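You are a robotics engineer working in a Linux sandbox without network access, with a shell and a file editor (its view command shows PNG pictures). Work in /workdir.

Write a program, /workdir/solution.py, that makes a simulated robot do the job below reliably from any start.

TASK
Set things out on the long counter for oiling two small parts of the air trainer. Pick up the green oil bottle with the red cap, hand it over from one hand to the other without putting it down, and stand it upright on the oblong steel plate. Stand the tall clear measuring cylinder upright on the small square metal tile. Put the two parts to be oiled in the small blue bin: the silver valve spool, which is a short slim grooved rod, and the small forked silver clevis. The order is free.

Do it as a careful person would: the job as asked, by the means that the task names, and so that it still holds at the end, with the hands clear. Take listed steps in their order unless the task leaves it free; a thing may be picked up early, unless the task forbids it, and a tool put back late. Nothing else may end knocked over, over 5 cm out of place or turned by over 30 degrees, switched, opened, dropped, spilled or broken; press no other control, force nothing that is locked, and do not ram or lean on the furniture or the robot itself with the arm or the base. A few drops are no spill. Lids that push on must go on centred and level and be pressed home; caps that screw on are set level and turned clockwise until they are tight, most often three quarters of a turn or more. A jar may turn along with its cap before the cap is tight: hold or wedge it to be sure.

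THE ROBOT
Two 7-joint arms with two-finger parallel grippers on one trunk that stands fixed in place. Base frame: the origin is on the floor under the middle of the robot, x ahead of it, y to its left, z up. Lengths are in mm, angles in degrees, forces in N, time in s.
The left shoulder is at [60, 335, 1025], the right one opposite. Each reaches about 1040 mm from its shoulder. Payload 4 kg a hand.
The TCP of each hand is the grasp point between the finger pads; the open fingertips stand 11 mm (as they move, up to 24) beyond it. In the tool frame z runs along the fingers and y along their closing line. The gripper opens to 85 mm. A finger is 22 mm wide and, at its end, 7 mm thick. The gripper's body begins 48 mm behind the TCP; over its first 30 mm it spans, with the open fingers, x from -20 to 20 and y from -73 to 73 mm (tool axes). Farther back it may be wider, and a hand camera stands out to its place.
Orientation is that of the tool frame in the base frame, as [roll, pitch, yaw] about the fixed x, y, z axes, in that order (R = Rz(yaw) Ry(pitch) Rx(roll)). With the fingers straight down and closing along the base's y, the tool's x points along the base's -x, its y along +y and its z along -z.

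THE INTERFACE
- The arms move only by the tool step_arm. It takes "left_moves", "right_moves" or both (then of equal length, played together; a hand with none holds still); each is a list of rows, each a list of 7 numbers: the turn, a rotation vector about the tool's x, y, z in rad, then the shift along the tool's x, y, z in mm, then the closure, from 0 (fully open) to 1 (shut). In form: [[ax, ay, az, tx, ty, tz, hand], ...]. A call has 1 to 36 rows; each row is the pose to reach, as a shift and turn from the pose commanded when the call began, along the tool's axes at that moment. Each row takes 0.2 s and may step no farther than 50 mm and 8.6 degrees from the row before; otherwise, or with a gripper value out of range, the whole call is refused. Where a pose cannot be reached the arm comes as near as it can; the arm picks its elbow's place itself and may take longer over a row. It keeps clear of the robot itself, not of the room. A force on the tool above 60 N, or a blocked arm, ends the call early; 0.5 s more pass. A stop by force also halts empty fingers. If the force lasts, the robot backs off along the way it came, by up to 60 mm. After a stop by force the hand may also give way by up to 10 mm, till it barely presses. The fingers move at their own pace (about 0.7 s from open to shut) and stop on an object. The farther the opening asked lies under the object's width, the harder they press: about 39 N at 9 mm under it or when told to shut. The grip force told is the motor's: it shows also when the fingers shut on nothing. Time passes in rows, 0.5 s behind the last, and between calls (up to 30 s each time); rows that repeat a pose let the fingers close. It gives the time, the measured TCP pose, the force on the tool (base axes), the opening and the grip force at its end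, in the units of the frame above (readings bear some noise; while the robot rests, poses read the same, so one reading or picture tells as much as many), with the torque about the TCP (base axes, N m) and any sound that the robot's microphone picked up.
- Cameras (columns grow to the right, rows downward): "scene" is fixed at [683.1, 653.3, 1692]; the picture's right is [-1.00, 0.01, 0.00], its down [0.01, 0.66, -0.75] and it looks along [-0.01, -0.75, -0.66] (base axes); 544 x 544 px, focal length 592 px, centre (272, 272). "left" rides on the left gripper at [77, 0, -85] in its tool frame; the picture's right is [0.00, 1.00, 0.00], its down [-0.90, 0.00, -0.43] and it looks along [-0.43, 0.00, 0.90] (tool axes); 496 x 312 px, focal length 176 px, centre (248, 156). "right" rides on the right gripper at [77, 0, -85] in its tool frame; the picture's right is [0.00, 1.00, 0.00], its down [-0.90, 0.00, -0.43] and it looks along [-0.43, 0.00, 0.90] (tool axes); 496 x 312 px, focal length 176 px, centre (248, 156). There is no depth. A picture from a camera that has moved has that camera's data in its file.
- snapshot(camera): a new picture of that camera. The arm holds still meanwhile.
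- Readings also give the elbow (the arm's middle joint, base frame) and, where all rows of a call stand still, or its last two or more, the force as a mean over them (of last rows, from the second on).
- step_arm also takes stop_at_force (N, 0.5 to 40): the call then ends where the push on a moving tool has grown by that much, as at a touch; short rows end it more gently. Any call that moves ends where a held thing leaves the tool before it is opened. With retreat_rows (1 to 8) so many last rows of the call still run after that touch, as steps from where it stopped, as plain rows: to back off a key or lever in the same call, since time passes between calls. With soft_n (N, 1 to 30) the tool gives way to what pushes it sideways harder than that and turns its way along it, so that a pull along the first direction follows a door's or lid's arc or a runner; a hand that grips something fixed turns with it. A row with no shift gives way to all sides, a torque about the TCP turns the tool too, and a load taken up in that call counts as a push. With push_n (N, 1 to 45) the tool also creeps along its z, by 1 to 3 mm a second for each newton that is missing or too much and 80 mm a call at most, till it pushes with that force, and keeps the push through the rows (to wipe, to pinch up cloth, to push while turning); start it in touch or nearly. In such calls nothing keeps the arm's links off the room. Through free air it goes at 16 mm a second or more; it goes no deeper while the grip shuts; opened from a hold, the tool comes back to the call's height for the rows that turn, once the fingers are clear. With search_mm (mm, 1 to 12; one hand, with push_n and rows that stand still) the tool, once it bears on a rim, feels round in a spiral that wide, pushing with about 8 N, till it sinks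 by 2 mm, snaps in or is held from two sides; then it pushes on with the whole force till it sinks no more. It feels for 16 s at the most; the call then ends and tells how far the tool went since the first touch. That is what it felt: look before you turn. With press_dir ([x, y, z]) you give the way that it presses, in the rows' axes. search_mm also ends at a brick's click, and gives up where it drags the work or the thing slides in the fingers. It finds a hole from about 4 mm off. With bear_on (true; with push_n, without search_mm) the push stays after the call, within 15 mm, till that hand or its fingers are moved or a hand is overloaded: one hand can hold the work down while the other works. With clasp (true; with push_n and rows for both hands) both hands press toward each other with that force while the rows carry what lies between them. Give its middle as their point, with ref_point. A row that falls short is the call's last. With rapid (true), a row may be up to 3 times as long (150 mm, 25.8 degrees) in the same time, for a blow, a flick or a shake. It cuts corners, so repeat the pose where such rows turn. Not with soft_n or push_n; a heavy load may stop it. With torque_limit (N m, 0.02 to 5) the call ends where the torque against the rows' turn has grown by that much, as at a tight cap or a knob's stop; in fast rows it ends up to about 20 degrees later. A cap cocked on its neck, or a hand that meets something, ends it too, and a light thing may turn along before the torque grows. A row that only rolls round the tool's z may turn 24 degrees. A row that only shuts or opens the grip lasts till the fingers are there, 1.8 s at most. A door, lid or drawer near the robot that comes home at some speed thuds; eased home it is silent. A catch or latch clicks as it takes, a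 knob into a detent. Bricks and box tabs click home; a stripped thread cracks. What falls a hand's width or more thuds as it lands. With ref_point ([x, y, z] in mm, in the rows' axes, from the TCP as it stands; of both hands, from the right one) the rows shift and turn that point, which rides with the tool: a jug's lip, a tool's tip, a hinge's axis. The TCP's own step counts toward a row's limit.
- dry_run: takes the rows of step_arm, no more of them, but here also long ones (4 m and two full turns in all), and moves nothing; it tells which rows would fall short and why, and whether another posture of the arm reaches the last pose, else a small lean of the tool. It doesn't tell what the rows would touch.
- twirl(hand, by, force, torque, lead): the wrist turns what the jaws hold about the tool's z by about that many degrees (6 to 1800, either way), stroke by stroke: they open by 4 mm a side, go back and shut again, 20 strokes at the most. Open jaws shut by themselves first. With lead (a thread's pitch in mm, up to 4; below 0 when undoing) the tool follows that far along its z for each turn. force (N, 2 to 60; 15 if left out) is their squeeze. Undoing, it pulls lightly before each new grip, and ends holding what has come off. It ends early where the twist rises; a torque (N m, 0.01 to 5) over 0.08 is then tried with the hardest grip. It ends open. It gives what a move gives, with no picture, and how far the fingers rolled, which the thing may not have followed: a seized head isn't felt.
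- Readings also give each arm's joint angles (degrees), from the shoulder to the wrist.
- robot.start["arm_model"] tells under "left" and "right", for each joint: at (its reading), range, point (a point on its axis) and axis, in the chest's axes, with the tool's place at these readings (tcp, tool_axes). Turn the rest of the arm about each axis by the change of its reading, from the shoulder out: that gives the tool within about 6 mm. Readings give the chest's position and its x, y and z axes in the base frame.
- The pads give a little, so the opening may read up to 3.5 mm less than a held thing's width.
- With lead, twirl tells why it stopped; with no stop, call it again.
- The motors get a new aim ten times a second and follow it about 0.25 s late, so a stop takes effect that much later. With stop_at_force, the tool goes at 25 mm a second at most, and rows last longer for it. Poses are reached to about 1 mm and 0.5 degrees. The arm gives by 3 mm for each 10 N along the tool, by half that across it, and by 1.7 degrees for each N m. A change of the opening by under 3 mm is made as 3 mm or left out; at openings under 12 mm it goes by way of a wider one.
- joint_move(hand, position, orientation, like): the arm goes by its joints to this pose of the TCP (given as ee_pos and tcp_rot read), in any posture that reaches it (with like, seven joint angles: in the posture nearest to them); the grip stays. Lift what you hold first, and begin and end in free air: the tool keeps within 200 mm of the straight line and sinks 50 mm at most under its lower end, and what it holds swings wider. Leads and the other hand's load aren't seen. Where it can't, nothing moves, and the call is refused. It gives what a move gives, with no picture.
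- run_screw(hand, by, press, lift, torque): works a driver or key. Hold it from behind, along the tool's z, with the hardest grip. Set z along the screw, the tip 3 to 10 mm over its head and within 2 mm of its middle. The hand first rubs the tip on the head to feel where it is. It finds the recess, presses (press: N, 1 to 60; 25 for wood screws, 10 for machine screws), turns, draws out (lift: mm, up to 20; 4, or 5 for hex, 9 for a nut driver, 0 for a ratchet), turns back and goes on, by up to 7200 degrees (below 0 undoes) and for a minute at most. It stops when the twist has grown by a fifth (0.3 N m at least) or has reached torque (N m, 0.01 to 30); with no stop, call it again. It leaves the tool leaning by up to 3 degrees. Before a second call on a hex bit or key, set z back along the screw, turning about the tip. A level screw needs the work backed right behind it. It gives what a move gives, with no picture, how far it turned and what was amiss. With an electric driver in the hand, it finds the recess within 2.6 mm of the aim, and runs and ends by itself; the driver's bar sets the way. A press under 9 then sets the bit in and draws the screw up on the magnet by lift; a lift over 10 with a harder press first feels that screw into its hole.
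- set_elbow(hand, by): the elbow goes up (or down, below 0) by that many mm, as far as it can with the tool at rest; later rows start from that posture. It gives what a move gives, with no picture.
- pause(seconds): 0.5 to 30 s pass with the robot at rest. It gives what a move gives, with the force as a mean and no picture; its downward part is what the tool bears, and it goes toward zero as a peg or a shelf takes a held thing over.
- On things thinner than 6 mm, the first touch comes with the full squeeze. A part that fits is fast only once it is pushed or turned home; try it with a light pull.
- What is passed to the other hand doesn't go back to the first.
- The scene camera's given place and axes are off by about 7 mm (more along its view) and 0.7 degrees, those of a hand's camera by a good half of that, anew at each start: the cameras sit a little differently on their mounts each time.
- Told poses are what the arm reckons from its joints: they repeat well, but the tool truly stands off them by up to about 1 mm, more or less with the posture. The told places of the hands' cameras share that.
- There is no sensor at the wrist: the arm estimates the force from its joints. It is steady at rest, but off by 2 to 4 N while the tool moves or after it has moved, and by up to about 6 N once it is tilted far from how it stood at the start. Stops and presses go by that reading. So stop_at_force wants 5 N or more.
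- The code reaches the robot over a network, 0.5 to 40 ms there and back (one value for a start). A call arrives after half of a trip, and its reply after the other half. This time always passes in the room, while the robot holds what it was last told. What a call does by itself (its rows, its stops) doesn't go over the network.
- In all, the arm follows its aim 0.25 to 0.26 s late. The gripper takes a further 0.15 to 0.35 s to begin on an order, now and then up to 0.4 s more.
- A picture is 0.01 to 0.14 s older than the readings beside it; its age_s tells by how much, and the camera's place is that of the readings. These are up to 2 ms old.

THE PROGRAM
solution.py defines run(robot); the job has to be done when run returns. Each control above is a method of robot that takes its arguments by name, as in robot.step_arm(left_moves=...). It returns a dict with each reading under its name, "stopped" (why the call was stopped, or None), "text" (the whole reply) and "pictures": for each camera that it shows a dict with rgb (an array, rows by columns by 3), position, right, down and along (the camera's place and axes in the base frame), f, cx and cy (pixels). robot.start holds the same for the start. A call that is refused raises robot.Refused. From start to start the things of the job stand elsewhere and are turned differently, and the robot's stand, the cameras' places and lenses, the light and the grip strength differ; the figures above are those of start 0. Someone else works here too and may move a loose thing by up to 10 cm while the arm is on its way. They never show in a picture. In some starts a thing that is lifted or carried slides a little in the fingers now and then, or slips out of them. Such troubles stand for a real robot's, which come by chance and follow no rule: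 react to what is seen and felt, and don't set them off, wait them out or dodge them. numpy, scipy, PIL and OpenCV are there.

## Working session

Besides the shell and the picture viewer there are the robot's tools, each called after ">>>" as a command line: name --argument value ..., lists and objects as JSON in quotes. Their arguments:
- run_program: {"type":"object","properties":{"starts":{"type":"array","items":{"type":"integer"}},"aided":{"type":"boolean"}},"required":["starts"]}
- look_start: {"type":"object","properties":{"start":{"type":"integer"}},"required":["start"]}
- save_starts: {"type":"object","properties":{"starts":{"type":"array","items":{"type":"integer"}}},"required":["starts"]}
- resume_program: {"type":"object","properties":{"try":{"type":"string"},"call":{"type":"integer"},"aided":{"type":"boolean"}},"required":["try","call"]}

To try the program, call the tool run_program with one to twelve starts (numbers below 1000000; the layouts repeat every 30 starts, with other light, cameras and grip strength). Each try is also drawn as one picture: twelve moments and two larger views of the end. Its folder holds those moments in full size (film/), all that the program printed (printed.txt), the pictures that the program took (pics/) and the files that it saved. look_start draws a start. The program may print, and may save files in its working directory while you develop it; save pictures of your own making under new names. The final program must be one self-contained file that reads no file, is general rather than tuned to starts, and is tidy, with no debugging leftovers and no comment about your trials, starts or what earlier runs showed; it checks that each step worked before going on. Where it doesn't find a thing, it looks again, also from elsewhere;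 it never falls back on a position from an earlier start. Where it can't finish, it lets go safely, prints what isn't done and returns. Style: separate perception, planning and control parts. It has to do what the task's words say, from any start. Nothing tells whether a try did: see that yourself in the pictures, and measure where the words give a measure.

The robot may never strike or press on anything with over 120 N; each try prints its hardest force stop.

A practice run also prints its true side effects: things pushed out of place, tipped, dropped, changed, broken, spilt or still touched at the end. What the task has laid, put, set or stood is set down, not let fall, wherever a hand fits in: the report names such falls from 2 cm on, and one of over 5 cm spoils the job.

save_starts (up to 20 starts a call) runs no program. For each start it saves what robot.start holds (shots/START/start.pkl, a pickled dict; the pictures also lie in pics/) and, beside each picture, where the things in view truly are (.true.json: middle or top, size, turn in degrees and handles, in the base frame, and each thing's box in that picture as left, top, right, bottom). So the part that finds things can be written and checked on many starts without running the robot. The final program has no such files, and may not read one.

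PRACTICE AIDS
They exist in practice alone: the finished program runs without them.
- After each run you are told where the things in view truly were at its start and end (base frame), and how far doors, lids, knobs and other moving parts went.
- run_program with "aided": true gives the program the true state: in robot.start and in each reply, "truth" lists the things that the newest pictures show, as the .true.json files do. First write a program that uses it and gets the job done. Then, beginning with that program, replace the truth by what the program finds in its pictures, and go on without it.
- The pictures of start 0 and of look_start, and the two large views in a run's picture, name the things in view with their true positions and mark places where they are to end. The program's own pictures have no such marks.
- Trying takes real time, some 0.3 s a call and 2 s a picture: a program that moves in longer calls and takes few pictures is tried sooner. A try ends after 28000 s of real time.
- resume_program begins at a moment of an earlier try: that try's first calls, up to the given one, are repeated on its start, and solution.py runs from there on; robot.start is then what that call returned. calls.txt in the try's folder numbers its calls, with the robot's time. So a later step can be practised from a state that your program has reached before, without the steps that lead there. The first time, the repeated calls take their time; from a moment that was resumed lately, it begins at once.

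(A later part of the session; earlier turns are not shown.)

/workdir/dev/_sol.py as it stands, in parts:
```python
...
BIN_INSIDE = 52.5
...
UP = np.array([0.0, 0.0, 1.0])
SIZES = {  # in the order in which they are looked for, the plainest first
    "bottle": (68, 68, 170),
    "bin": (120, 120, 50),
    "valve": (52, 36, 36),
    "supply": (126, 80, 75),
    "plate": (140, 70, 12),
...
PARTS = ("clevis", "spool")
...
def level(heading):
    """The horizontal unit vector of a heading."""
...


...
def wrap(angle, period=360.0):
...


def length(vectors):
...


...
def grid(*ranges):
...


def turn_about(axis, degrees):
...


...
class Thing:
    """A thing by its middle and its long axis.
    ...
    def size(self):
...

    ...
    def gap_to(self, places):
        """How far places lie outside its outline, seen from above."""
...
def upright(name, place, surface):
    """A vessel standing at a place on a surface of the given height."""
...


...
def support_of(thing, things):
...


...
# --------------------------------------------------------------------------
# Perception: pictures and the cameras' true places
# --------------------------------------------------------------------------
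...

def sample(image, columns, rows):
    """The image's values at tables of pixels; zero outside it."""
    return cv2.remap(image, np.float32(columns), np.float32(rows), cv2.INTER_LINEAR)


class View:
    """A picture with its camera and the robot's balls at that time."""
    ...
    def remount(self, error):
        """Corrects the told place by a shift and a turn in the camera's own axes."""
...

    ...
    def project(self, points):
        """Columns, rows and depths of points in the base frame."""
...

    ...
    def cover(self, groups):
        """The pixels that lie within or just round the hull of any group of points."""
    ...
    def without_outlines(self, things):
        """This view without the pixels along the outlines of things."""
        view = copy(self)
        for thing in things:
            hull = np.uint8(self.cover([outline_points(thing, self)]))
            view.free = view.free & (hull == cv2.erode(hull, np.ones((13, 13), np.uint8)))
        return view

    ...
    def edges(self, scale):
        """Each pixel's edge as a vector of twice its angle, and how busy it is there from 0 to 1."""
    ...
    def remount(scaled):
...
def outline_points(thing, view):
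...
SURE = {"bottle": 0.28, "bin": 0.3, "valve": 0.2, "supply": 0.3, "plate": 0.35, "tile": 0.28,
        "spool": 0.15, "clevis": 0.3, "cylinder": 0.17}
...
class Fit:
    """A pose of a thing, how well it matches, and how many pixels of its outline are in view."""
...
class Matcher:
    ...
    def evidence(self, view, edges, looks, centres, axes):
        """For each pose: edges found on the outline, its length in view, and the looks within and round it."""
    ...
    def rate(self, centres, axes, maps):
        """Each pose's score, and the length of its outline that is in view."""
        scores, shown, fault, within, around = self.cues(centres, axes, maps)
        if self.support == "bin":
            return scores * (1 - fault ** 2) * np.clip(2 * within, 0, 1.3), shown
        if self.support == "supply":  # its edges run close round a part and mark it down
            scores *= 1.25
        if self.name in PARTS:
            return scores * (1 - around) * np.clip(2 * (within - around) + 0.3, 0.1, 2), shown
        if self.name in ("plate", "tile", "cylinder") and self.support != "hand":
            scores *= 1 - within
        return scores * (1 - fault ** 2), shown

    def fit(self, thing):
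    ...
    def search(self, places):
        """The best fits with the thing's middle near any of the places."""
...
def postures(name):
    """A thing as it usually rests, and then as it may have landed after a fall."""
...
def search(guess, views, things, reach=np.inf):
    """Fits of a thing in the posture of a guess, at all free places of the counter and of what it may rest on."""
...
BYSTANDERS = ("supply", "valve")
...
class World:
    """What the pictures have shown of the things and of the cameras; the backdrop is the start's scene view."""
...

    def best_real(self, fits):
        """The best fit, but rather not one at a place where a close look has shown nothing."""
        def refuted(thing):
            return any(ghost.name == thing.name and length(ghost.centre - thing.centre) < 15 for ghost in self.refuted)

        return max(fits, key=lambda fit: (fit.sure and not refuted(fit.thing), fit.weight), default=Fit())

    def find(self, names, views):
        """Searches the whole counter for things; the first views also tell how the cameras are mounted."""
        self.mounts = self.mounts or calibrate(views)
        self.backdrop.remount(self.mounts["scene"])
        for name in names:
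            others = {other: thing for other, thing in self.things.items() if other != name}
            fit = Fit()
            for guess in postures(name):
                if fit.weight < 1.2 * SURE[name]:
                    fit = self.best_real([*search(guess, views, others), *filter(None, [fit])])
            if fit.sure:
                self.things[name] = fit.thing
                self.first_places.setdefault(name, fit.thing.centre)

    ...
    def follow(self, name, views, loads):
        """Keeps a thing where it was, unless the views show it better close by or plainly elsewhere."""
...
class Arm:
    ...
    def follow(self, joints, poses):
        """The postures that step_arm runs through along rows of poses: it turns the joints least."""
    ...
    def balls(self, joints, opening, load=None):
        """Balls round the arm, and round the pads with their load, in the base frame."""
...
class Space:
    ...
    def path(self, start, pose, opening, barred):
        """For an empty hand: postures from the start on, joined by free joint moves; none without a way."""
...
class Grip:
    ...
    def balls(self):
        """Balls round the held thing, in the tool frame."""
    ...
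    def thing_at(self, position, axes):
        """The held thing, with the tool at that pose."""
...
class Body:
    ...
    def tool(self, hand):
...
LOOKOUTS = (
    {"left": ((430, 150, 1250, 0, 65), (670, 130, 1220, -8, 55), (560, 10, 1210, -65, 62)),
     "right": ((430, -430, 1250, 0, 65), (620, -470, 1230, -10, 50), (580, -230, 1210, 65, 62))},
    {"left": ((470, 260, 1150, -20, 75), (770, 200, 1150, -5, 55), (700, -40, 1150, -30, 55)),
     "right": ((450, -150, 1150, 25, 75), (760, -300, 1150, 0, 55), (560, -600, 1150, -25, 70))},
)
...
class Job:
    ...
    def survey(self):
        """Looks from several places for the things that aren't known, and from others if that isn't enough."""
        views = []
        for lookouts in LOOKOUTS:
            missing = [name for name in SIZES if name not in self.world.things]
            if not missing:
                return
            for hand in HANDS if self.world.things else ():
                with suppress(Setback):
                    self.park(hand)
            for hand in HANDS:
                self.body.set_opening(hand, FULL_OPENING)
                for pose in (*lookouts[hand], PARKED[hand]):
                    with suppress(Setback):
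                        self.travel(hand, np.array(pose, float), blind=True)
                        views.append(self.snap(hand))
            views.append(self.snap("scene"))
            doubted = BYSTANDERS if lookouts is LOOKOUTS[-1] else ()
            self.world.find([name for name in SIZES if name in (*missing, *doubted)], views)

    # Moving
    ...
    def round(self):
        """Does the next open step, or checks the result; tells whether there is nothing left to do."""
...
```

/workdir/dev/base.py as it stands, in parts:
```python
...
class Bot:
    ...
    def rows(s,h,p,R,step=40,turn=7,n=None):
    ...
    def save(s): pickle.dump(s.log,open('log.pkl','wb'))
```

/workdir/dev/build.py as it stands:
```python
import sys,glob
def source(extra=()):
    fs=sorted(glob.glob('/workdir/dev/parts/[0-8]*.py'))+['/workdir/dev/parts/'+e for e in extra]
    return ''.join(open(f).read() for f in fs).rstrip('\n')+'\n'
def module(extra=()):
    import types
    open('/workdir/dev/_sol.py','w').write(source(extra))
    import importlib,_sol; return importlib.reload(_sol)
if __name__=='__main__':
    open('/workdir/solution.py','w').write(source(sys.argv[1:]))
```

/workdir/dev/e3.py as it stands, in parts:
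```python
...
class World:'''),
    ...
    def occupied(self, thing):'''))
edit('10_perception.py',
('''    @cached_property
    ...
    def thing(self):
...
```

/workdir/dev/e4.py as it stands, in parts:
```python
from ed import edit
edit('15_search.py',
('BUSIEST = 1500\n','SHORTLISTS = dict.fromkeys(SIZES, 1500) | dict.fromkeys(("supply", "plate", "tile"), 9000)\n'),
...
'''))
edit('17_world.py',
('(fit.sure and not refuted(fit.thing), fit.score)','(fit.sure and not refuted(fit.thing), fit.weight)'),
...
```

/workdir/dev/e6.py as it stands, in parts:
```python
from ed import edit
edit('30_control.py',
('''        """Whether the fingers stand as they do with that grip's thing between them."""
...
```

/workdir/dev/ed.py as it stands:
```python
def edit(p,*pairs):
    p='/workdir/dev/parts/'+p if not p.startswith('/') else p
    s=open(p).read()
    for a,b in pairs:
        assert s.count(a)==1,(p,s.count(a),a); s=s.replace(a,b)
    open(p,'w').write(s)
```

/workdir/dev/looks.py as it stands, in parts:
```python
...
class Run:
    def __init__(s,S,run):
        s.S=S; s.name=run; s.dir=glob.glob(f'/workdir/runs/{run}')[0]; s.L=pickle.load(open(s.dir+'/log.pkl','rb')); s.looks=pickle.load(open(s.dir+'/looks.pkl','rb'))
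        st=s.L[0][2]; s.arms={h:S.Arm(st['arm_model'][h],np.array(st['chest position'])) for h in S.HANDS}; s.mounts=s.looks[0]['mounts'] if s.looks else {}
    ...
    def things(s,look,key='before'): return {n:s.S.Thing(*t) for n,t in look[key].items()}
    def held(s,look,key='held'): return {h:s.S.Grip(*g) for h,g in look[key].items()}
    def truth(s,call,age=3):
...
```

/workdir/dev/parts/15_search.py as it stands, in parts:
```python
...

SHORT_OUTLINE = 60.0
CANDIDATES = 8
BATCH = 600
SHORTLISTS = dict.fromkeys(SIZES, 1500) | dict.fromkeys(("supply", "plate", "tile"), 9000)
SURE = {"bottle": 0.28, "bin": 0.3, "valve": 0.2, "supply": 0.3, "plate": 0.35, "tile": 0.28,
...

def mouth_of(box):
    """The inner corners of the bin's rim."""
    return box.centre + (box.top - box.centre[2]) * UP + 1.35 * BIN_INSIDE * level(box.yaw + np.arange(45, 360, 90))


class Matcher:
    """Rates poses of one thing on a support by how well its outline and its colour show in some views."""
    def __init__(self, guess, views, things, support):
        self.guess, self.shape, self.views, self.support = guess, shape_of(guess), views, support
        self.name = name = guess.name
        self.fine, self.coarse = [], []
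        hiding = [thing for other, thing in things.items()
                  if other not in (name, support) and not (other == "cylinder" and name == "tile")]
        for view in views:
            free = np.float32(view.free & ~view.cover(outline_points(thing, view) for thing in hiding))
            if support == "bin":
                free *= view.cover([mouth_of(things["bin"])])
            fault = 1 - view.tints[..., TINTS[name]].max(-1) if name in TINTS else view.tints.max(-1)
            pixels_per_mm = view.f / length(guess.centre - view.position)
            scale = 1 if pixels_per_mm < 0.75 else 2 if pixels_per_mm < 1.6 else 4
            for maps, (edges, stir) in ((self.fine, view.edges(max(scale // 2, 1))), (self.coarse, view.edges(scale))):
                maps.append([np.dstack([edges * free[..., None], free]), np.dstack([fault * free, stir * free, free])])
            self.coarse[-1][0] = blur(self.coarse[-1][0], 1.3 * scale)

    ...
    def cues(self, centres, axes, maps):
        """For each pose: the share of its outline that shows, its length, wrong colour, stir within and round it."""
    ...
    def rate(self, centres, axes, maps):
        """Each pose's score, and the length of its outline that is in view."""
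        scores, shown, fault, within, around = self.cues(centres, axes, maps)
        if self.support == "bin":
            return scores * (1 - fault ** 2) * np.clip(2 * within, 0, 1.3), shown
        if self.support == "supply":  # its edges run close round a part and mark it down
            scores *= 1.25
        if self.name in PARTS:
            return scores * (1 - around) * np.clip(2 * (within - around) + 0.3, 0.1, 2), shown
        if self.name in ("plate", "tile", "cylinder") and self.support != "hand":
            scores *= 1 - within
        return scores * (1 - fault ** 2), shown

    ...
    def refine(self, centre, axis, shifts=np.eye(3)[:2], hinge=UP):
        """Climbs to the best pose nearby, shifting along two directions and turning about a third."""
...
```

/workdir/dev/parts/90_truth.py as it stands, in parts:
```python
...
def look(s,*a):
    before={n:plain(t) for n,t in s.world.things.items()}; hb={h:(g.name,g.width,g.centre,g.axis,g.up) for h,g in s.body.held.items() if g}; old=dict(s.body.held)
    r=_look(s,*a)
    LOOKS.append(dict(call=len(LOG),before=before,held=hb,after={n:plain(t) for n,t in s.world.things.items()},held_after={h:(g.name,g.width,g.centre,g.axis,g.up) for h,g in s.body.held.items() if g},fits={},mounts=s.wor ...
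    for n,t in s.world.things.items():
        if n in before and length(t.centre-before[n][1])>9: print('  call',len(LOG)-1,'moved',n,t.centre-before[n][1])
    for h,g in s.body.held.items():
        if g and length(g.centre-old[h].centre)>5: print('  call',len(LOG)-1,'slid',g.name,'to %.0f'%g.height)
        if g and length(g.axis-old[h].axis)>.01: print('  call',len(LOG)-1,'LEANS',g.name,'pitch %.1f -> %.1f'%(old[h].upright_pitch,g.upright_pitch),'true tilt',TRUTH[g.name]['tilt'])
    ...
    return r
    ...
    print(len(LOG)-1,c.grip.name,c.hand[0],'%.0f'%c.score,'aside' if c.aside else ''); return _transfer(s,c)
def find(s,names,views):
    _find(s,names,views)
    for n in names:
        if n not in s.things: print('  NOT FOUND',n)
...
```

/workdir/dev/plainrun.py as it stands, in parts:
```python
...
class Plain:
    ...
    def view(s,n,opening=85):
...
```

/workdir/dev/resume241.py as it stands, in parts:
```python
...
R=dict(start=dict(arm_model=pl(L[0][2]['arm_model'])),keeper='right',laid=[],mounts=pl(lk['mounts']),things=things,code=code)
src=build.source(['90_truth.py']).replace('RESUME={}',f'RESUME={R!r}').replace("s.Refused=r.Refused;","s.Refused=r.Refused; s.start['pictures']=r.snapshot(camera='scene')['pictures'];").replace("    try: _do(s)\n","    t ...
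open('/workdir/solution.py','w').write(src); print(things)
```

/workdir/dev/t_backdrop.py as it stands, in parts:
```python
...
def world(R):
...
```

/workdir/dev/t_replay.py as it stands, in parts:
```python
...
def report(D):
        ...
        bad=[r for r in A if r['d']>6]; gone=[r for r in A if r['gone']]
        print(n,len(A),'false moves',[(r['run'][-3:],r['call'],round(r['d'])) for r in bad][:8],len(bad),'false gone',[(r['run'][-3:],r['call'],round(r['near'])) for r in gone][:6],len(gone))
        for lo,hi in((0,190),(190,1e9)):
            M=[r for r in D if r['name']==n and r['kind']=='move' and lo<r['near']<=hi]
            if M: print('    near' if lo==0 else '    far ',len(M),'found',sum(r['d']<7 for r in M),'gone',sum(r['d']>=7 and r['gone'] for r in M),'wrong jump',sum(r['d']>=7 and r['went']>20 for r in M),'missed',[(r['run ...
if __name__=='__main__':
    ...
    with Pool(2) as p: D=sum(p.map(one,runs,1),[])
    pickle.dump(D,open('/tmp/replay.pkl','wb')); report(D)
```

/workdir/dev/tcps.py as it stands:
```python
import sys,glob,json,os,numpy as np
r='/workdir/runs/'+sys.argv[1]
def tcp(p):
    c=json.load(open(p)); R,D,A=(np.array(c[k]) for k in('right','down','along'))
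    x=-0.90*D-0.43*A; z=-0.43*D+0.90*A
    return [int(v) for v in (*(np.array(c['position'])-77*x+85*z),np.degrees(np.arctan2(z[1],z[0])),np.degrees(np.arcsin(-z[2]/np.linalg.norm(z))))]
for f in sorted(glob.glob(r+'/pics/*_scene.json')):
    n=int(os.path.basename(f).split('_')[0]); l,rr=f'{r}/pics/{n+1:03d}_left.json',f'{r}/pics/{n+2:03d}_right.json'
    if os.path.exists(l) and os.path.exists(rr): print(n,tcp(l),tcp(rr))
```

```bash
cd /workdir/dev; cat > mk257.py <<'E'
import build,numpy as np,pickle,json
from plainrun import Plain
from PIL import Image
S=build.module(); P=Plain(S,'052_start257')
P.mounts,th=pickle.load(open('w257.pkl','rb')); T={n:S.Thing(*t) for n,t in th.items()}
T['bottle']=S.upright('bottle',(892,80),912); T['cylinder']=S.upright('cylinder',(665,-57),909)
T['bin'].centre[:2]=447,69; T['clevis']=S.Thing('clevis',np.array([452,55,913.]),S.level(-58.))
T['spool']=S.Thing('spool',np.array([791,350,983.]),S.level(-82.))
for k,ns in {'303':[304,305,303],'326':[310,312,315,317,319,321,323,325,326],'347':[331,333,335,337,339,341,344,346,347],'383':[366,368,370,372,375,377,380,382,383]}.items():
    pics=[]
    for n in ns:
        v=P.view(n); c=json.load(open(P.files[n])); c['rgb']=np.uint8(v.rgb); pics.append((v.camera,c,v.balls))
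    pickle.dump((pics,P.mounts,{n:(t.name,t.centre,t.axis,t.on_end) for n,t in T.items()}),open(f'/tmp/surveys/m_052_start257_{k}.pkl','wb'))
E
python3 mk257.py
cat > t_ghost.py <<'E'
"""global search of the parts in stored surveys: the true fit against the best ghost"""
import build,glob,sys,pickle,os,numpy as np,cv2
cv2.setNumThreads(1); np.set_printoptions(precision=0,suppress=True)
S=build.module()
def load(f):
    pics,mounts,T=pickle.load(open(f,'rb')); views=[]
    for cam,p,b in pics:
        v=S.View(cam,p,b); v.remount(mounts.get(cam,np.zeros(6))); views.append(v)
    return views,{n:S.Thing(*t) for n,t in T.items()}
def one(f):
    views,T=load(f); out=[]
    for n in NAMES:
        t=T[n]; others={m:o for m,o in T.items() if m!=n}
        if 'a_' in f: others={m:o for m,o in others.items() if list(S.SIZES).index(m)<list(S.SIZES).index(n)}
        fits=S.search(S.postures(n)[int(t.on_end)],views,others)
        good=max((x for x in fits if S.length(x.thing.centre-t.centre)<7),key=lambda x:x.weight,default=S.Fit())
        bad=max((x for x in fits if S.length(x.thing.centre-t.centre)>45),key=lambda x:(x.sure,x.weight),default=S.Fit())
        best=max(fits,key=lambda x:(x.sure,x.weight))
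        out.append((os.path.basename(f)[:-4],n,S.support_of(t,T),good.score,good.weight,bad.score,bad.weight,S.support_of(bad.thing,T),min(T,key=lambda m:T[m].gap_to(bad.thing.centre)),S.length(best.thing.centre-t.centre),best.sure))
    return out
def report(D):
    for n in NAMES:
        for sup in('counter','supply','bin'):
            A=[r for r in D if r[1]==n and r[2]==sup]
            if A: print(n,sup,len(A),'true score min/10%%/med %.2f %.2f %.2f'%tuple(np.percentile([r[3] for r in A],[0,10,50])),'weight %.2f %.2f %.2f'%tuple(np.percentile([r[4] for r in A],[0,10,50])),'ok',sum(r[9]<7 and r[10] for r in A))
        A=[r for r in D if r[1]==n]
        print('  sure ghosts',sum(r[5]>S.SURE[n] for r in A),'of',len(A),[(r[0][2:],'%.2f/%.2f'%r[5:7],r[7],r[8]) for r in sorted(A,key=lambda r:-r[6])[:8]])
        for r in A:
            if not(r[9]<7 and r[10]): print('  FAIL',r[0],r[2],'true %.2f/%.2f ghost %.2f/%.2f'%r[3:7],r[7],r[8],round(r[9]))
NAMES=sys.argv[2:] or S.PARTS
if __name__=='__main__':
    from multiprocessing import Pool
    with Pool(2) as p: D=sum(p.map(one,sorted(glob.glob('/tmp/surveys/'+sys.argv[1])),1),[])
    pickle.dump(D,open('/tmp/ghost.pkl','wb')); report(D)
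E
export OMP_NUM_THREADS=1 OPENBLAS_NUM_THREADS=1; time python3 t_ghost.py '*'; cp /tmp/ghost.pkl /tmp/ghost_v4.pkl
```

```text
clevis counter 57 true score min/10%/med 0.34 0.41 0.54 weight 0.27 0.32 0.41 ok 57
clevis bin 20 true score min/10%/med 0.44 0.60 0.72 weight 0.13 0.44 0.51 ok 20
  sure ghosts 7 of 77 [('046_start105_17', '0.33/0.21', 'supply', 'supply'), ('028_start143_17', '0.29/0.20', 'supply', 'supply'), ('028_start145_17', '0.30/0.19', 'supply', 'supply'), ('029_start126_17', '0.26/0.18', 'supply', 'supply'), ('030_start136_17', '0.27/0.18', 'supply', 'supply'), ('028_start147_17', '0.25/0.17', 'supply', 'supply'), ('030_start132_17', '0.24/0.17', 'supply', 'supply'), ('030_start137_17', '0.29/0.17', 'supply', 'supply')]
spool counter 6 true score min/10%/med 0.29 0.31 0.39 weight 0.20 0.20 0.31 ok 6
spool supply 68 true score min/10%/med 0.12 0.17 0.37 weight 0.07 0.10 0.23 ok 63
spool bin 3 true score min/10%/med 0.12 0.12 0.12 weight 0.09 0.09 0.09 ok 1
  sure ghosts 36 of 77 [('027_start110_288', '0.18/0.11', 'tile', 'tile'), ('052_start257_326', '0.19/0.10', 'tile', 'tile'), ('020_start49_320', '0.23/0.10', 'tile', 'tile'), ('052_start257_383', '0.19/0.10', 'tile', 'tile'), ('052_start257_347', '0.19/0.10', 'tile', 'tile'), ('022_start74_92', '0.18/0.10', 'counter', 'bin'), ('019_start39_176', '0.16/0.09', 'counter', 'tile'), ('030_start132_226', '0.18/0.09', 'tile', 'tile')]
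  FAIL m_025_start100_353 bin true 0.12/0.09 ghost 0.21/0.08 tile tile 237
  FAIL m_025_start100_373 bin true 0.12/0.09 ghost 0.22/0.08 tile tile 238
  FAIL m_027_start115_453 supply true 0.14/0.09 ghost 0.06/0.04 counter bin 6
  FAIL m_052_start257_303 supply true 0.14/0.07 ghost 0.15/0.06 plate plate 250
  FAIL m_052_start257_326 supply true 0.12/0.07 ghost 0.19/0.10 tile tile 457
  FAIL m_052_start257_347 supply true 0.12/0.07 ghost 0.19/0.10 tile tile 456
  FAIL m_052_start257_383 supply true 0.13/0.08 ghost 0.19/0.10 tile tile 457
real	4m53.901s
user	9m35.296s
sys	0m1.034s
```

```bash
cd /workdir/dev; cp -r parts parts_v4; python3 - <<'E'
from ed import edit
edit('15_search.py',('''def mouth_of(box):
    """The inner corners of the bin's rim."""
    return box.centre + (box.top - box.centre[2]) * UP + 1.35 * BIN_INSIDE * level(box.yaw + np.arange(45, 360, 90))
''','''def top_of(thing):
    """The corners of a thing's top; of the bin, those of its mouth."""
    half = np.full(2, 0.95 * BIN_INSIDE) if thing.name == "bin" else thing.size[:2] / 2
    return thing.centre + grid(*np.outer(half, (-1, 1)), [thing.size[2] / 2]).reshape(-1, 3) @ turn_about(UP, -thing.yaw)
'''),('''            if support == "bin":
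                free *= view.cover([mouth_of(things["bin"])])
''','''            if support == "bin":
                free *= view.cover([top_of(things["bin"])])
            elif support in things and name in PARTS:
                inner = cv2.erode(np.uint8(view.cover([top_of(things[support])])), np.ones((ERODE, ERODE), np.uint8))
                free *= inner == view.cover([outline_points(things[support], view)])
'''),('''            scores *= 1.25
''','''            scores *= BOOST
'''),('SHORT_OUTLINE = 60.0\n','SHORT_OUTLINE = 60.0\nERODE = 13\nBOOST = 1.0\n'))
E
cat > t_quick.py <<'E'
"""true fits and ghosts on supports only, for quick trials"""
import t_ghost as G,glob,sys,os,numpy as np
from multiprocessing import Pool
S=G.S
def one(f):
    views,T=G.load(f); out=[]; t=T['spool']; others={m:o for m,o in T.items() if m!='spool'}; sup=S.support_of(t,T)
    for er in (9,11,13,17):
        S.ERODE=er; row=[np.nan]*8
        if sup=='supply':
            M=S.Matcher(t,views,others,sup); x=M.refine(t.centre,t.axis); row[:6]=x.score,x.weight,*np.ravel(M.cues(x.thing.centre[None],x.thing.axis[None],M.fine))[[0,1,3,4]]
        out.append(row)
    return out
if __name__=='__main__':
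    fs=sorted(glob.glob('/tmp/surveys/*'))
    with Pool(2) as p: D=np.array(p.map(one,fs,1))
    np.set_printoptions(precision=2,suppress=True,linewidth=200)
    for k in range(4):
        print(np.nanpercentile(D[:,k,:6],[0,10,50],axis=0))
    for f,d in zip(fs,D):
        if d[2,0]<0.25: print(os.path.basename(f),d[2,:6],d[:,0])
E
export OMP_NUM_THREADS=1 OPENBLAS_NUM_THREADS=1; time python3 t_quick.py
```

```text
[[  0.12   0.07   0.13 151.32   0.75   0.03]
 [  0.21   0.11   0.16 348.61   0.78   0.05]
 [  0.32   0.2    0.23 521.74   0.87   0.15]]
[[  0.12   0.07   0.12 133.3    0.73   0.03]
 [  0.22   0.12   0.16 312.04   0.78   0.04]
 [  0.34   0.21   0.23 521.77   0.87   0.12]]
[[  0.14   0.07   0.14  85.34   0.75   0.03]
 [  0.24   0.12   0.16 291.94   0.78   0.04]
 [  0.36   0.22   0.23 519.66   0.87   0.1 ]]
[[  0.15   0.01   0.14  28.43   0.63   0.03]
 [  0.22   0.11   0.16 240.02   0.79   0.03]
 [  0.37   0.22   0.22 502.08   0.86   0.07]]
m_027_start115_223.pkl [  0.19   0.11   0.19 466.38   0.75   0.25] [0.18 0.18 0.19 0.2 ]
m_027_start115_267.pkl [  0.16   0.1    0.16 466.93   0.75   0.25] [0.14 0.12 0.16 0.17]
m_027_start115_35.pkl [  0.16   0.1    0.15 531.35   0.76   0.22] [0.15 0.16 0.16 0.2 ]
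m_027_start115_453.pkl [  0.14   0.09   0.15 468.72   0.76   0.25] [0.13 0.14 0.14 0.16]
m_027_start115_535.pkl [  0.15   0.09   0.16 466.1    0.75   0.25] [0.12 0.12 0.15 0.17]
m_027_start115_572.pkl [  0.16   0.1    0.16 466.95   0.76   0.24] [0.12 0.13 0.16 0.18]
m_027_start115_590.pkl [  0.19   0.12   0.18 533.33   0.76   0.23] [0.18 0.18 0.19 0.22]
real	0m32.923s
user	1m0.665s
sys	0m3.065s
```

```bash
cd /workdir/dev; cat > p_part.py <<'E'
import t_ghost as G,sys,numpy as np,cv2
from PIL import Image
S=G.S; rows=[]
for f in sys.argv[1:]:
    views,T=G.load('/tmp/surveys/'+f+'.pkl'); t=T['spool']; others={m:o for m,o in T.items() if m!='spool'}; sup=S.support_of(t,T)
    M=S.Matcher(t,views,others,sup); x=M.refine(t.centre,t.axis); row=[]
    for v,(e,l) in zip(views,M.fine):
        c,r,d=v.project(t.centre); ev=M.evidence(v,e,l,x.thing.centre[None],x.thing.axis[None])[0]
        if ev[1]<5: continue
        crop=lambda im: cv2.resize(cv2.getRectSubPix(np.float32(im),(80,60),(float(c),float(r))),None,fx=3,fy=3,interpolation=cv2.INTER_NEAREST)
        a=crop(v.rgb); b=crop(v.rgb*(0.4+0.6*l[...,2:]))
        cs,rs,_=v.project(S.outline_points(x.thing,v))
        for u,w in zip(cs,rs): cv2.circle(b,(int((u-c+40)*3),int((w-r+30)*3)),1,(255,0,0),-1)
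        cv2.putText(a,'%.2f %d'%(ev[0]/ev[1],ev[1]),(2,14),0,.5,(255,255,0)); row.append(np.vstack([a,b]))
    rows.append(np.hstack((row+[0*row[0]]*6)[:6]))
Image.fromarray(np.uint8(np.vstack(rows))).save('m0.png')
E
python3 p_part.py m_027_start115_453 m_052_start257_326 m_025_start100_353
```

```text
(no output)
```

View /workdir/dev/m0.png

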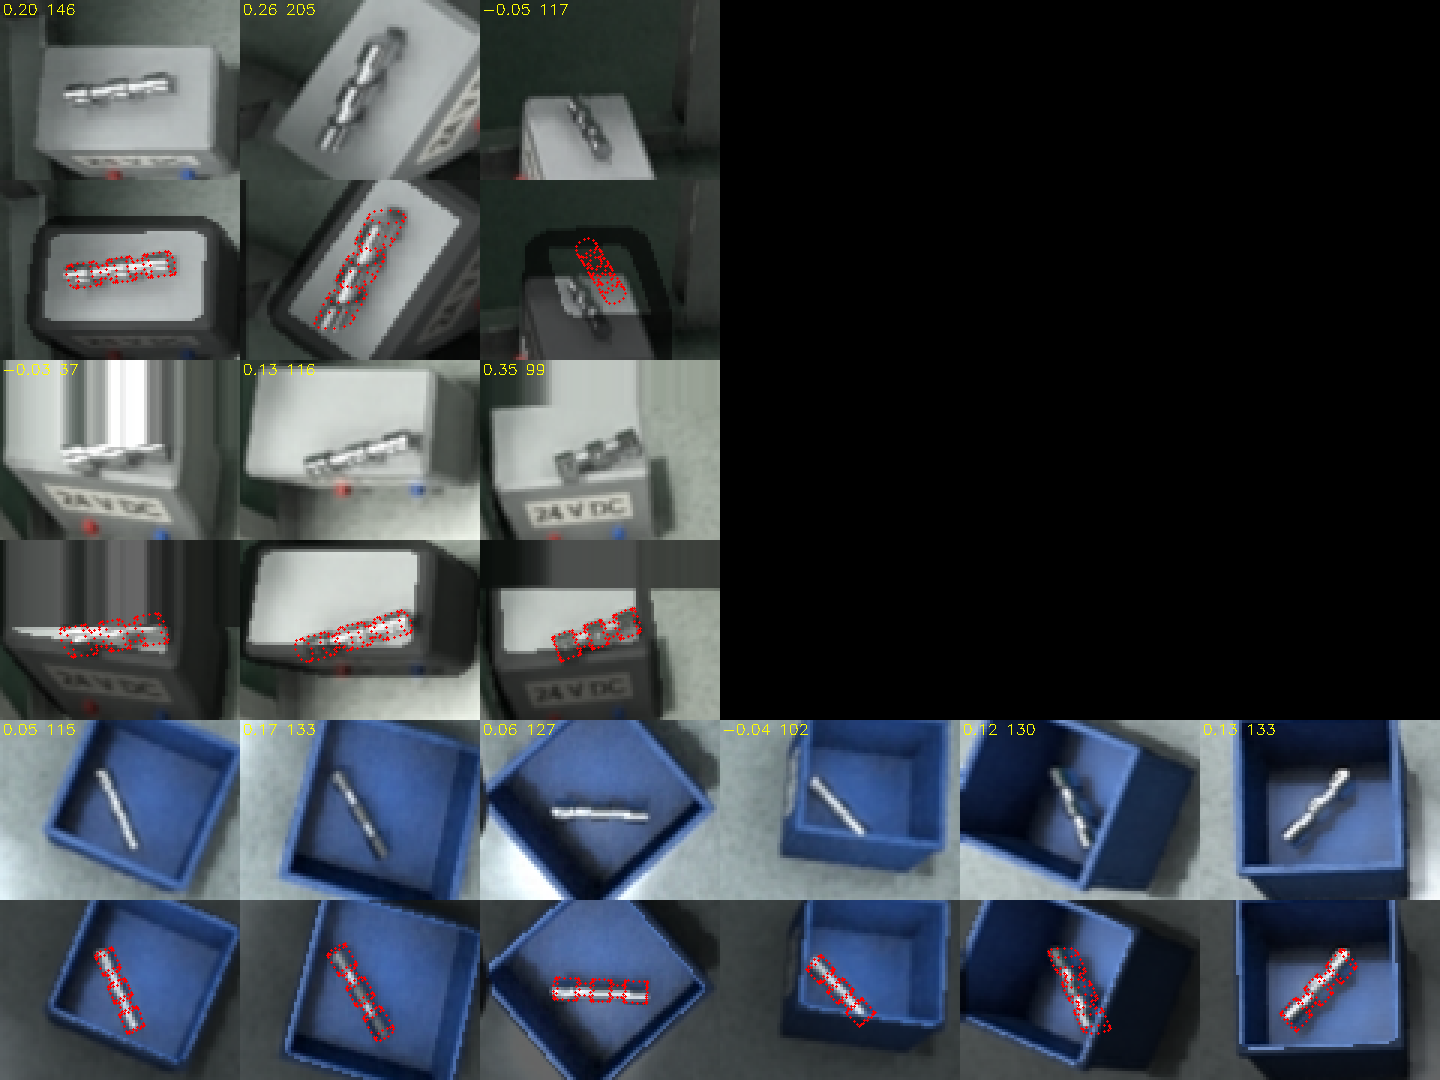

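```bash
cd /workdir/dev; export OMP_NUM_THREADS=1 OPENBLAS_NUM_THREADS=1; time python3 t_ghost.py '*'; python3 - <<'E'
import pickle
D=pickle.load(open('/tmp/ghost.pkl','rb'))
for r in sorted([r for r in D if r[1]=='spool'],key=lambda r:-r[5])[:25]: print(r[0],'true %.2f/%.2f ghost %.2f/%.2f'%r[3:7],r[7],r[8])
E
```

```text
clevis counter 57 true score min/10%/med 0.34 0.41 0.54 weight 0.27 0.32 0.41 ok 57
clevis bin 20 true score min/10%/med 0.44 0.61 0.73 weight 0.13 0.45 0.51 ok 20
  sure ghosts 5 of 77 [('046_start105_17', '0.26/0.16', 'supply', 'supply'), ('028_start143_17', '0.24/0.16', 'supply', 'supply'), ('029_start127_17', '0.24/0.16', 'supply', 'supply'), ('028_start145_17', '0.23/0.15', 'supply', 'supply'), ('028_start140_17', '0.23/0.15', 'supply', 'supply'), ('030_start136_17', '0.22/0.14', 'supply', 'supply'), ('029_start126_17', '0.21/0.14', 'supply', 'supply'), ('028_start147_17', '0.20/0.14', 'supply', 'supply')]
spool counter 6 true score min/10%/med 0.29 0.31 0.39 weight 0.20 0.20 0.31 ok 6
spool supply 68 true score min/10%/med 0.12 0.24 0.36 weight 0.06 0.12 0.22 ok 67
spool bin 3 true score min/10%/med 0.12 0.12 0.12 weight 0.09 0.09 0.09 ok 1
  sure ghosts 22 of 77 [('022_start74_92', '0.18/0.10', 'counter', 'bin'), ('030_start134_17', '0.16/0.09', 'counter', 'bin'), ('051_start240_17', '0.17/0.08', 'counter', 'bin'), ('030_start174_17', '0.16/0.08', 'counter', 'bin'), ('021_start72_122', '0.10/0.07', 'counter', 'bottle'), ('021_start72_36', '0.10/0.07', 'counter', 'cylinder'), ('030_start174_198', '0.14/0.07', 'counter', 'bin'), ('028_start147_17', '0.15/0.07', 'counter', 'bin')]
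  FAIL m_025_start100_353 bin true 0.12/0.09 ghost 0.15/0.02 counter bin 99
  FAIL m_025_start100_373 bin true 0.12/0.09 ghost 0.18/0.02 counter bin 101
  FAIL m_027_start115_453 supply true 0.12/0.08 ghost 0.06/0.04 counter bin 6
m_052_start257_383 true 0.29/0.13 ghost 0.19/0.02 counter bin
m_052_start257_326 true 0.26/0.12 ghost 0.19/0.02 counter bin
m_022_start74_92 true 0.46/0.32 ghost 0.18/0.10 counter bin
m_025_start100_373 true 0.12/0.09 ghost 0.18/0.02 counter bin
a_051_start240_17 true 0.27/0.17 ghost 0.17/0.08 counter bin
m_025_start100_213 true 0.35/0.22 ghost 0.17/0.02 counter bin
m_052_start257_347 true 0.27/0.12 ghost 0.17/0.02 bin bin
a_028_start140_17 true 0.55/0.35 ghost 0.17/0.05 counter bin
m_028_start144_35 true 0.34/0.16 ghost 0.17/0.06 supply supply
m_028_start144_163 true 0.34/0.16 ghost 0.17/0.05 supply supply
a_030_start134_17 true 0.33/0.24 ghost 0.16/0.09 counter bin
a_030_start136_17 true 0.41/0.27 ghost 0.16/0.03 counter supply
m_027_start115_35 true 0.17/0.11 ghost 0.16/0.04 supply supply
a_030_start174_17 true 0.42/0.21 ghost 0.16/0.08 counter bin
m_027_start110_288 true 0.25/0.19 ghost 0.16/0.04 supply supply
a_030_start137_17 true 0.47/0.28 ghost 0.15/0.02 bin bin
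m_052_start257_303 true 0.30/0.06 ghost 0.15/0.04 supply supply
a_051_start243_17 true 0.47/0.33 ghost 0.15/0.05 counter bin
m_025_start100_353 true 0.12/0.09 ghost 0.15/0.02 counter bin
m_025_start100_258 true 0.33/0.21 ghost 0.15/0.02 counter bin
m_030_start137_252 true 0.33/0.20 ghost 0.15/0.02 counter bin
a_028_start147_17 true 0.38/0.27 ghost 0.15/0.07 counter bin
a_028_start141_17 true 0.29/0.19 ghost 0.14/0.04 counter bin
m_030_start174_198 true 0.39/0.21 ghost 0.14/0.07 counter bin
m_028_start145_390 true 0.41/0.33 ghost 0.13/0.04 supply supply
real	4m37.864s
user	9m4.944s
sys	0m1.088s
```

```bash
cd /workdir/dev; python3 - <<'E'
from ed import edit
edit('15_search.py',('''def top_of(thing):
    """The corners of a thing's top; of the bin, those of its mouth."""
    half = np.full(2, 0.95 * BIN_INSIDE) if thing.name == "bin" else thing.size[:2] / 2
    return thing.centre + grid(*np.outer(half, (-1, 1)), [thing.size[2] / 2]).reshape(-1, 3) @ turn_about(UP, -thing.yaw)
''','''def open_to_view(view, support):
    """The pixels that can tell of a part on a support: the bin's mouth, or all but a block's own sides and edges."""
    half = np.full(2, 0.95 * BIN_INSIDE) if support.name == "bin" else support.size[:2] / 2
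    corners = grid(*np.outer(half, (-1, 1)), [support.size[2] / 2]).reshape(-1, 3)
    top = view.cover([support.centre + corners @ turn_about(UP, -support.yaw)])
    return top if support.name == "bin" else inside(top) | ~view.cover([outline_points(support, view)])
'''),('''            if support == "bin":
                free *= view.cover([top_of(things["bin"])])
            elif support in things and name in PARTS:
                inner = cv2.erode(np.uint8(view.cover([top_of(things[support])])), np.ones((ERODE, ERODE), np.uint8))
                free *= inner == view.cover([outline_points(things[support], view)])
''','''            if name in PARTS and support in things:
                free *= open_to_view(view, things[support])
'''),('''        if self.support == "supply":  # its edges run close round a part and mark it down
            scores *= BOOST
''',''),('ERODE = 13\nBOOST = 1.0\n',''))
edit('10_perception.py',('''def sample(image, columns, rows):''','''def inside(mask):
    """The pixels that lie well within a mask."""
    return cv2.erode(np.uint8(mask), np.ones((13, 13), np.uint8)) > 0


def sample(image, columns, rows):'''),('''            hull = np.uint8(self.cover([outline_points(thing, self)]))
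            view.free = view.free & (hull == cv2.erode(hull, np.ones((13, 13), np.uint8)))
''','''            hull = self.cover([outline_points(thing, self)])
            view.free = view.free & (inside(hull) | ~hull)
'''))
edit('17_world.py',('''    def best_real(self, fits):
        """The best fit, but rather not one at a place where a close look has shown nothing."""
        def refuted(thing):
            return any(ghost.name == thing.name and length(ghost.centre - thing.centre) < 15 for ghost in self.refuted)

        return max(fits, key=lambda fit: (fit.sure and not refuted(fit.thing), fit.weight), default=Fit())

    def find(self, names, views):
        """Searches the whole counter for things; the first views also tell how the cameras are mounted."""
''','''    def credible(self, fit):
        """Whether a fit is sure, and not at a place where a close look has shown nothing."""
        return fit.sure and not any(ghost.name == fit.thing.name and length(ghost.centre - fit.thing.centre) < 15
                                    for ghost in self.refuted)

    def best_real(self, fits):
        return max(fits, key=lambda fit: (self.credible(fit), fit.weight), default=Fit())

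    def find(self, names, views, choosy):
        """Searches the whole counter for things; if choosy, doubtful fits wait for more views.

        The first views also tell how the cameras are mounted.
        """
'''),('''            if fit.sure:
                self.things[name] = fit.thing
''','''            doubtful = name in PARTS and not (self.credible(fit) and fit.weight > 0.7 * SURE[name])
            if fit.sure and not (choosy and doubtful):
                self.things[name] = fit.thing
'''))
edit('30_control.py',('''            doubted = BYSTANDERS if lookouts is LOOKOUTS[-1] else ()
            self.world.find([name for name in SIZES if name in (*missing, *doubted)], views)
''','''            last = lookouts is LOOKOUTS[-1]
            names = [name for name in SIZES if name in missing or (last and name in BYSTANDERS)]
            self.world.find(names, views, choosy=not last)
'''))
edit('90_truth.py',('''def find(s,names,views):
    _find(s,names,views)''','''def find(s,names,views,choosy):
    _find(s,names,views,choosy)'''))
E
cat > t_replay2.py <<'E'
"""replays looks through the tracker for the spool on a support: false alarms with true beliefs; recall with displaced beliefs"""
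import looks,sys,glob,os,pickle,time,numpy as np,importlib.util,cv2,build
cv2.setNumThreads(1)
def mod(p):
    sp=importlib.util.spec_from_file_location('m'+os.path.basename(p)[:-3],p); m=importlib.util.module_from_spec(sp); sys.modules[sp.name]=m; sp.loader.exec_module(m); return m
build.module(); MODS={'old':mod('final_v4.py'),'new':mod('_sol.py')}
def one(run):
  out=[]
  for key,S in MODS.items():
    R=looks.Run(S,run); rng=np.random.default_rng(0); n='spool'
    v=S.View('scene',R.L[0][2]['pictures']['scene'],np.vstack([R.balls(0,h) for h in S.HANDS])); v.remount(R.mounts['scene']); W=S.World(v); W.first_places={m:t.centre for m,t in R.things(R.looks[0]).items()}
    for li,lk in enumerate(R.looks):
        call=lk['call']-1; fresh=R.truth(call,3); held=R.held(lk,'held_after'); things=R.things(lk,'after')
        if n not in fresh or n not in things or S.support_of(fresh[n],things)!='supply': continue
        t=fresh[n]; near=min(S.length(R.tool(call,h)[0]-t.centre) for h in S.HANDS)
        if near>190 and li%5: continue
        V=R.views(lk); loads={g.name:g.thing_at(*R.tool(call,h)) for h,g in held.items()}
        W.things={**things,n:S.Thing(n,t.centre+2.5*S.level(rng.uniform(0,360)),S.level(t.yaw+rng.uniform(-4,4)))}; W.follow(n,V,loads)
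        out.append(dict(key=key,kind='stay',run=run,call=call,d=S.length(W.things[n].centre-t.centre),a=abs(S.wrap(W.things[n].yaw-t.yaw,180)),gone=bool(W.gone[n]),near=near))
        for k in range(30):
            dist=rng.uniform(15,60); c=t.centre+dist*S.level(rng.uniform(0,360))
            if things['supply'].gap_to(c)<-8:
                W.things={**things,n:S.Thing(n,c,S.level(t.yaw+rng.uniform(-15,15)))}; W.follow(n,V,loads)
                out.append(dict(key=key,kind='move',run=run,call=call,d=S.length(W.things[n].centre-t.centre),went=S.length(W.things[n].centre-c),dist=dist,gone=bool(W.gone[n]),near=near)); break
  return out
def report(D):
    for key in MODS:
        for lo,hi in((0,190),(190,1e9)):
            A=[r for r in D if r['key']==key and r['kind']=='stay' and lo<r['near']<=hi]
            print(key,lo,len(A),'err med/90/max',np.round(np.percentile([r['d'] for r in A],[50,90,100]),1),np.round(np.percentile([r['a'] for r in A],[50,90,100]),1),'false moves',[(r['run'][-3:],r['call'],round(r['d'])) for r in A if r['d']>6],'false gone',[(r['run'][-3:],r['call']) for r in A if r['gone']])
            M=[r for r in D if r['key']==key and r['kind']=='move' and lo<r['near']<=hi]
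            print('     ',len(M),'found',sum(r['d']<7 for r in M),'gone',sum(r['d']>=7 and r['gone'] for r in M),'wrong jump',sum(r['d']>=7 and r['went']>20 for r in M),'missed',sum(r['d']>=7 and not r['gone'] for r in M))
if __name__=='__main__':
    from multiprocessing import Pool
    runs=[os.path.basename(r) for a in sys.argv[1:] for r in sorted(glob.glob('/workdir/runs/'+a))]
    with Pool(2) as p: D=sum(p.map(one,runs,1),[])
    pickle.dump(D,open('/tmp/replay.pkl','wb')); report(D)
E
export OMP_NUM_THREADS=1 OPENBLAS_NUM_THREADS=1; time python3 t_replay2.py '051*' '030*' '029*'
```

```text
old 0 83 err med/90/max [1.2 3.2 6.7] [0.9 4.3 8.6] false moves [('135', 200, 7)] false gone []
      83 found 75 gone 1 wrong jump 0 missed 7
old 190 327 err med/90/max [2.5 2.5 3.4] [1.6 3.6 3.8] false moves [] false gone []
      327 found 25 gone 148 wrong jump 0 missed 154
new 0 83 err med/90/max [1.1 3.2 6.7] [0.9 3.7 8.6] false moves [('135', 200, 7)] false gone []
      83 found 75 gone 0 wrong jump 0 missed 8
new 190 327 err med/90/max [2.5 2.5 3.2] [1.6 3.6 3.8] false moves [] false gone []
      327 found 21 gone 140 wrong jump 0 missed 166
real	5m45.287s
user	11m6.671s
sys	0m5.959s
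```

```bash
cd /workdir/dev; cat ../runs/052_start253/printed.txt; python3 tcps.py 052_start253 | sed -n 1,60p
```

```text
Trying again: the left hand meets something on the way down with the bottle.
Trying again: the left hand meets something on the way down with the bottle.
24 [359, 379, 1230, -15, 55] [758, -458, 1310, -13, 10]
29 [359, 379, 1230, -15, 55] [527, -235, 1070, -71, 21]
33 [359, 379, 1230, -15, 55] [616, -218, 1019, -71, 21]
37 [359, 379, 1230, -15, 55] [630, -263, 1001, -71, 21]
45 [360, 379, 1230, -15, 55] [642, -292, 1018, -71, 21]
49 [360, 379, 1230, -15, 55] [646, -284, 1066, -63, 21]
53 [360, 379, 1230, -15, 55] [661, -257, 1068, -32, 21]
57 [360, 379, 1230, -15, 55] [676, -226, 1068, -1, 22]
61 [360, 379, 1229, -15, 55] [688, -205, 1069, 25, 22]
65 [360, 379, 1230, -15, 55] [695, -192, 1067, 56, 21]
69 [360, 379, 1230, -15, 55] [699, -179, 1068, 80, 21]
74 [498, 22, 1195, -34, 22] [699, -180, 1068, 80, 22]
78 [659, -73, 1215, -45, 8] [699, -180, 1068, 80, 22]
82 [686, -109, 1138, -60, 11] [699, -180, 1068, 80, 22]
86 [679, -101, 1016, -76, 21] [699, -180, 1068, 80, 22]
90 [691, -147, 998, -76, 21] [699, -180, 1068, 80, 22]
99 [698, -178, 983, -76, 22] [686, -257, 1100, 80, 22]
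106 [698, -178, 983, -76, 22] [350, -500, 1229, 9, 55]
110 [721, -115, 974, -71, 31] [350, -500, 1230, 9, 54]
114 [731, -84, 970, -70, 35] [350, -500, 1230, 9, 54]
118 [737, -66, 969, -68, 37] [350, -500, 1230, 9, 54]
122 [738, -66, 953, -68, 37] [350, -500, 1230, 9, 54]
126 [737, -66, 953, -68, 37] [350, -500, 1230, 9, 54]
130 [737, -66, 953, -68, 37] [350, -500, 1230, 9, 54]
133 [738, -66, 953, -68, 37] [350, -500, 1230, 9, 54]
137 [735, -68, 968, -59, 38] [350, -500, 1230, 9, 54]
141 [732, -70, 969, -46, 37] [350, -500, 1230, 9, 54]
145 [732, -70, 953, -46, 37] [350, -500, 1230, 9, 54]
149 [732, -70, 953, -45, 37] [350, -500, 1230, 9, 54]
153 [732, -69, 953, -46, 38] [350, -500, 1230, 9, 54]
156 [732, -69, 953, -46, 38] [350, -500, 1230, 9, 54]
160 [730, -73, 968, -37, 38] [350, -500, 1230, 9, 54]
164 [729, -75, 969, -23, 38] [350, -500, 1230, 9, 54]
168 [739, -80, 986, -23, 26] [350, -500, 1230, 9, 54]
172 [745, -82, 984, -23, 22] [350, -500, 1230, 9, 54]
179 [673, -51, 979, -23, 22] [350, -500, 1230, 9, 54]
184 [663, -28, 940, -24, 29] [350, -500, 1230, 9, 54]
188 [572, -94, 1040, -39, 29] [350, -500, 1230, 9, 54]
192 [555, -179, 1041, -45, 30] [350, -500, 1230, 9, 54]
196 [510, -294, 1040, -54, 32] [350, -500, 1230, 9, 54]
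200 [534, -331, 1013, -54, 31] [350, -500, 1230, 9, 54]
207 [553, -355, 1023, -54, 31] [350, -500, 1230, 9, 54]
211 [567, -298, 1044, -54, 32] [350, -500, 1230, 9, 54]
215 [589, -206, 1045, -54, 31] [350, -500, 1230, 9, 54]
219 [610, -112, 1044, -54, 31] [350, -500, 1230, 9, 54]
223 [634, -20, 1045, -54, 31] [350, -500, 1230, 9, 54]
227 [671, 38, 1045, -53, 31] [350, -500, 1230, 9, 54]
231 [766, 49, 1045, -51, 31] [350, -500, 1230, 9, 54]
235 [814, 54, 1045, -50, 32] [350, -500, 1230, 9, 54]
239 [838, 55, 1044, -49, 32] [350, -500, 1230, 9, 54]
246 [791, 111, 1049, -49, 31] [350, -500, 1230, 9, 54]
251 [620, -6, 946, -69, 67] [350, -500, 1230, 9, 54]
255 [464, -19, 1011, 0, 89] [350, -500, 1230, 9, 54]
259 [463, -19, 960, -147, 89] [350, -500, 1230, 9, 54]
266 [464, -18, 940, -137, 89] [350, -500, 1230, 9, 54]
270 [464, 24, 978, -23, 89] [350, -500, 1230, 9, 54]
274 [465, 34, 978, -140, 89] [350, -500, 1230, 9, 54]
278 [465, 44, 978, -143, 89] [350, -500, 1230, 9, 54]
282 [464, 56, 977, -57, 89] [350, -500, 1230, 9, 54]
286 [465, 56, 978, 76, 89] [350, -500, 1230, 9, 54]
```

```bash
cd /workdir/dev; python3 strip.py 052_start253 left 90 99 106 110 118 130 164 172
```

```text
(no output)
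```

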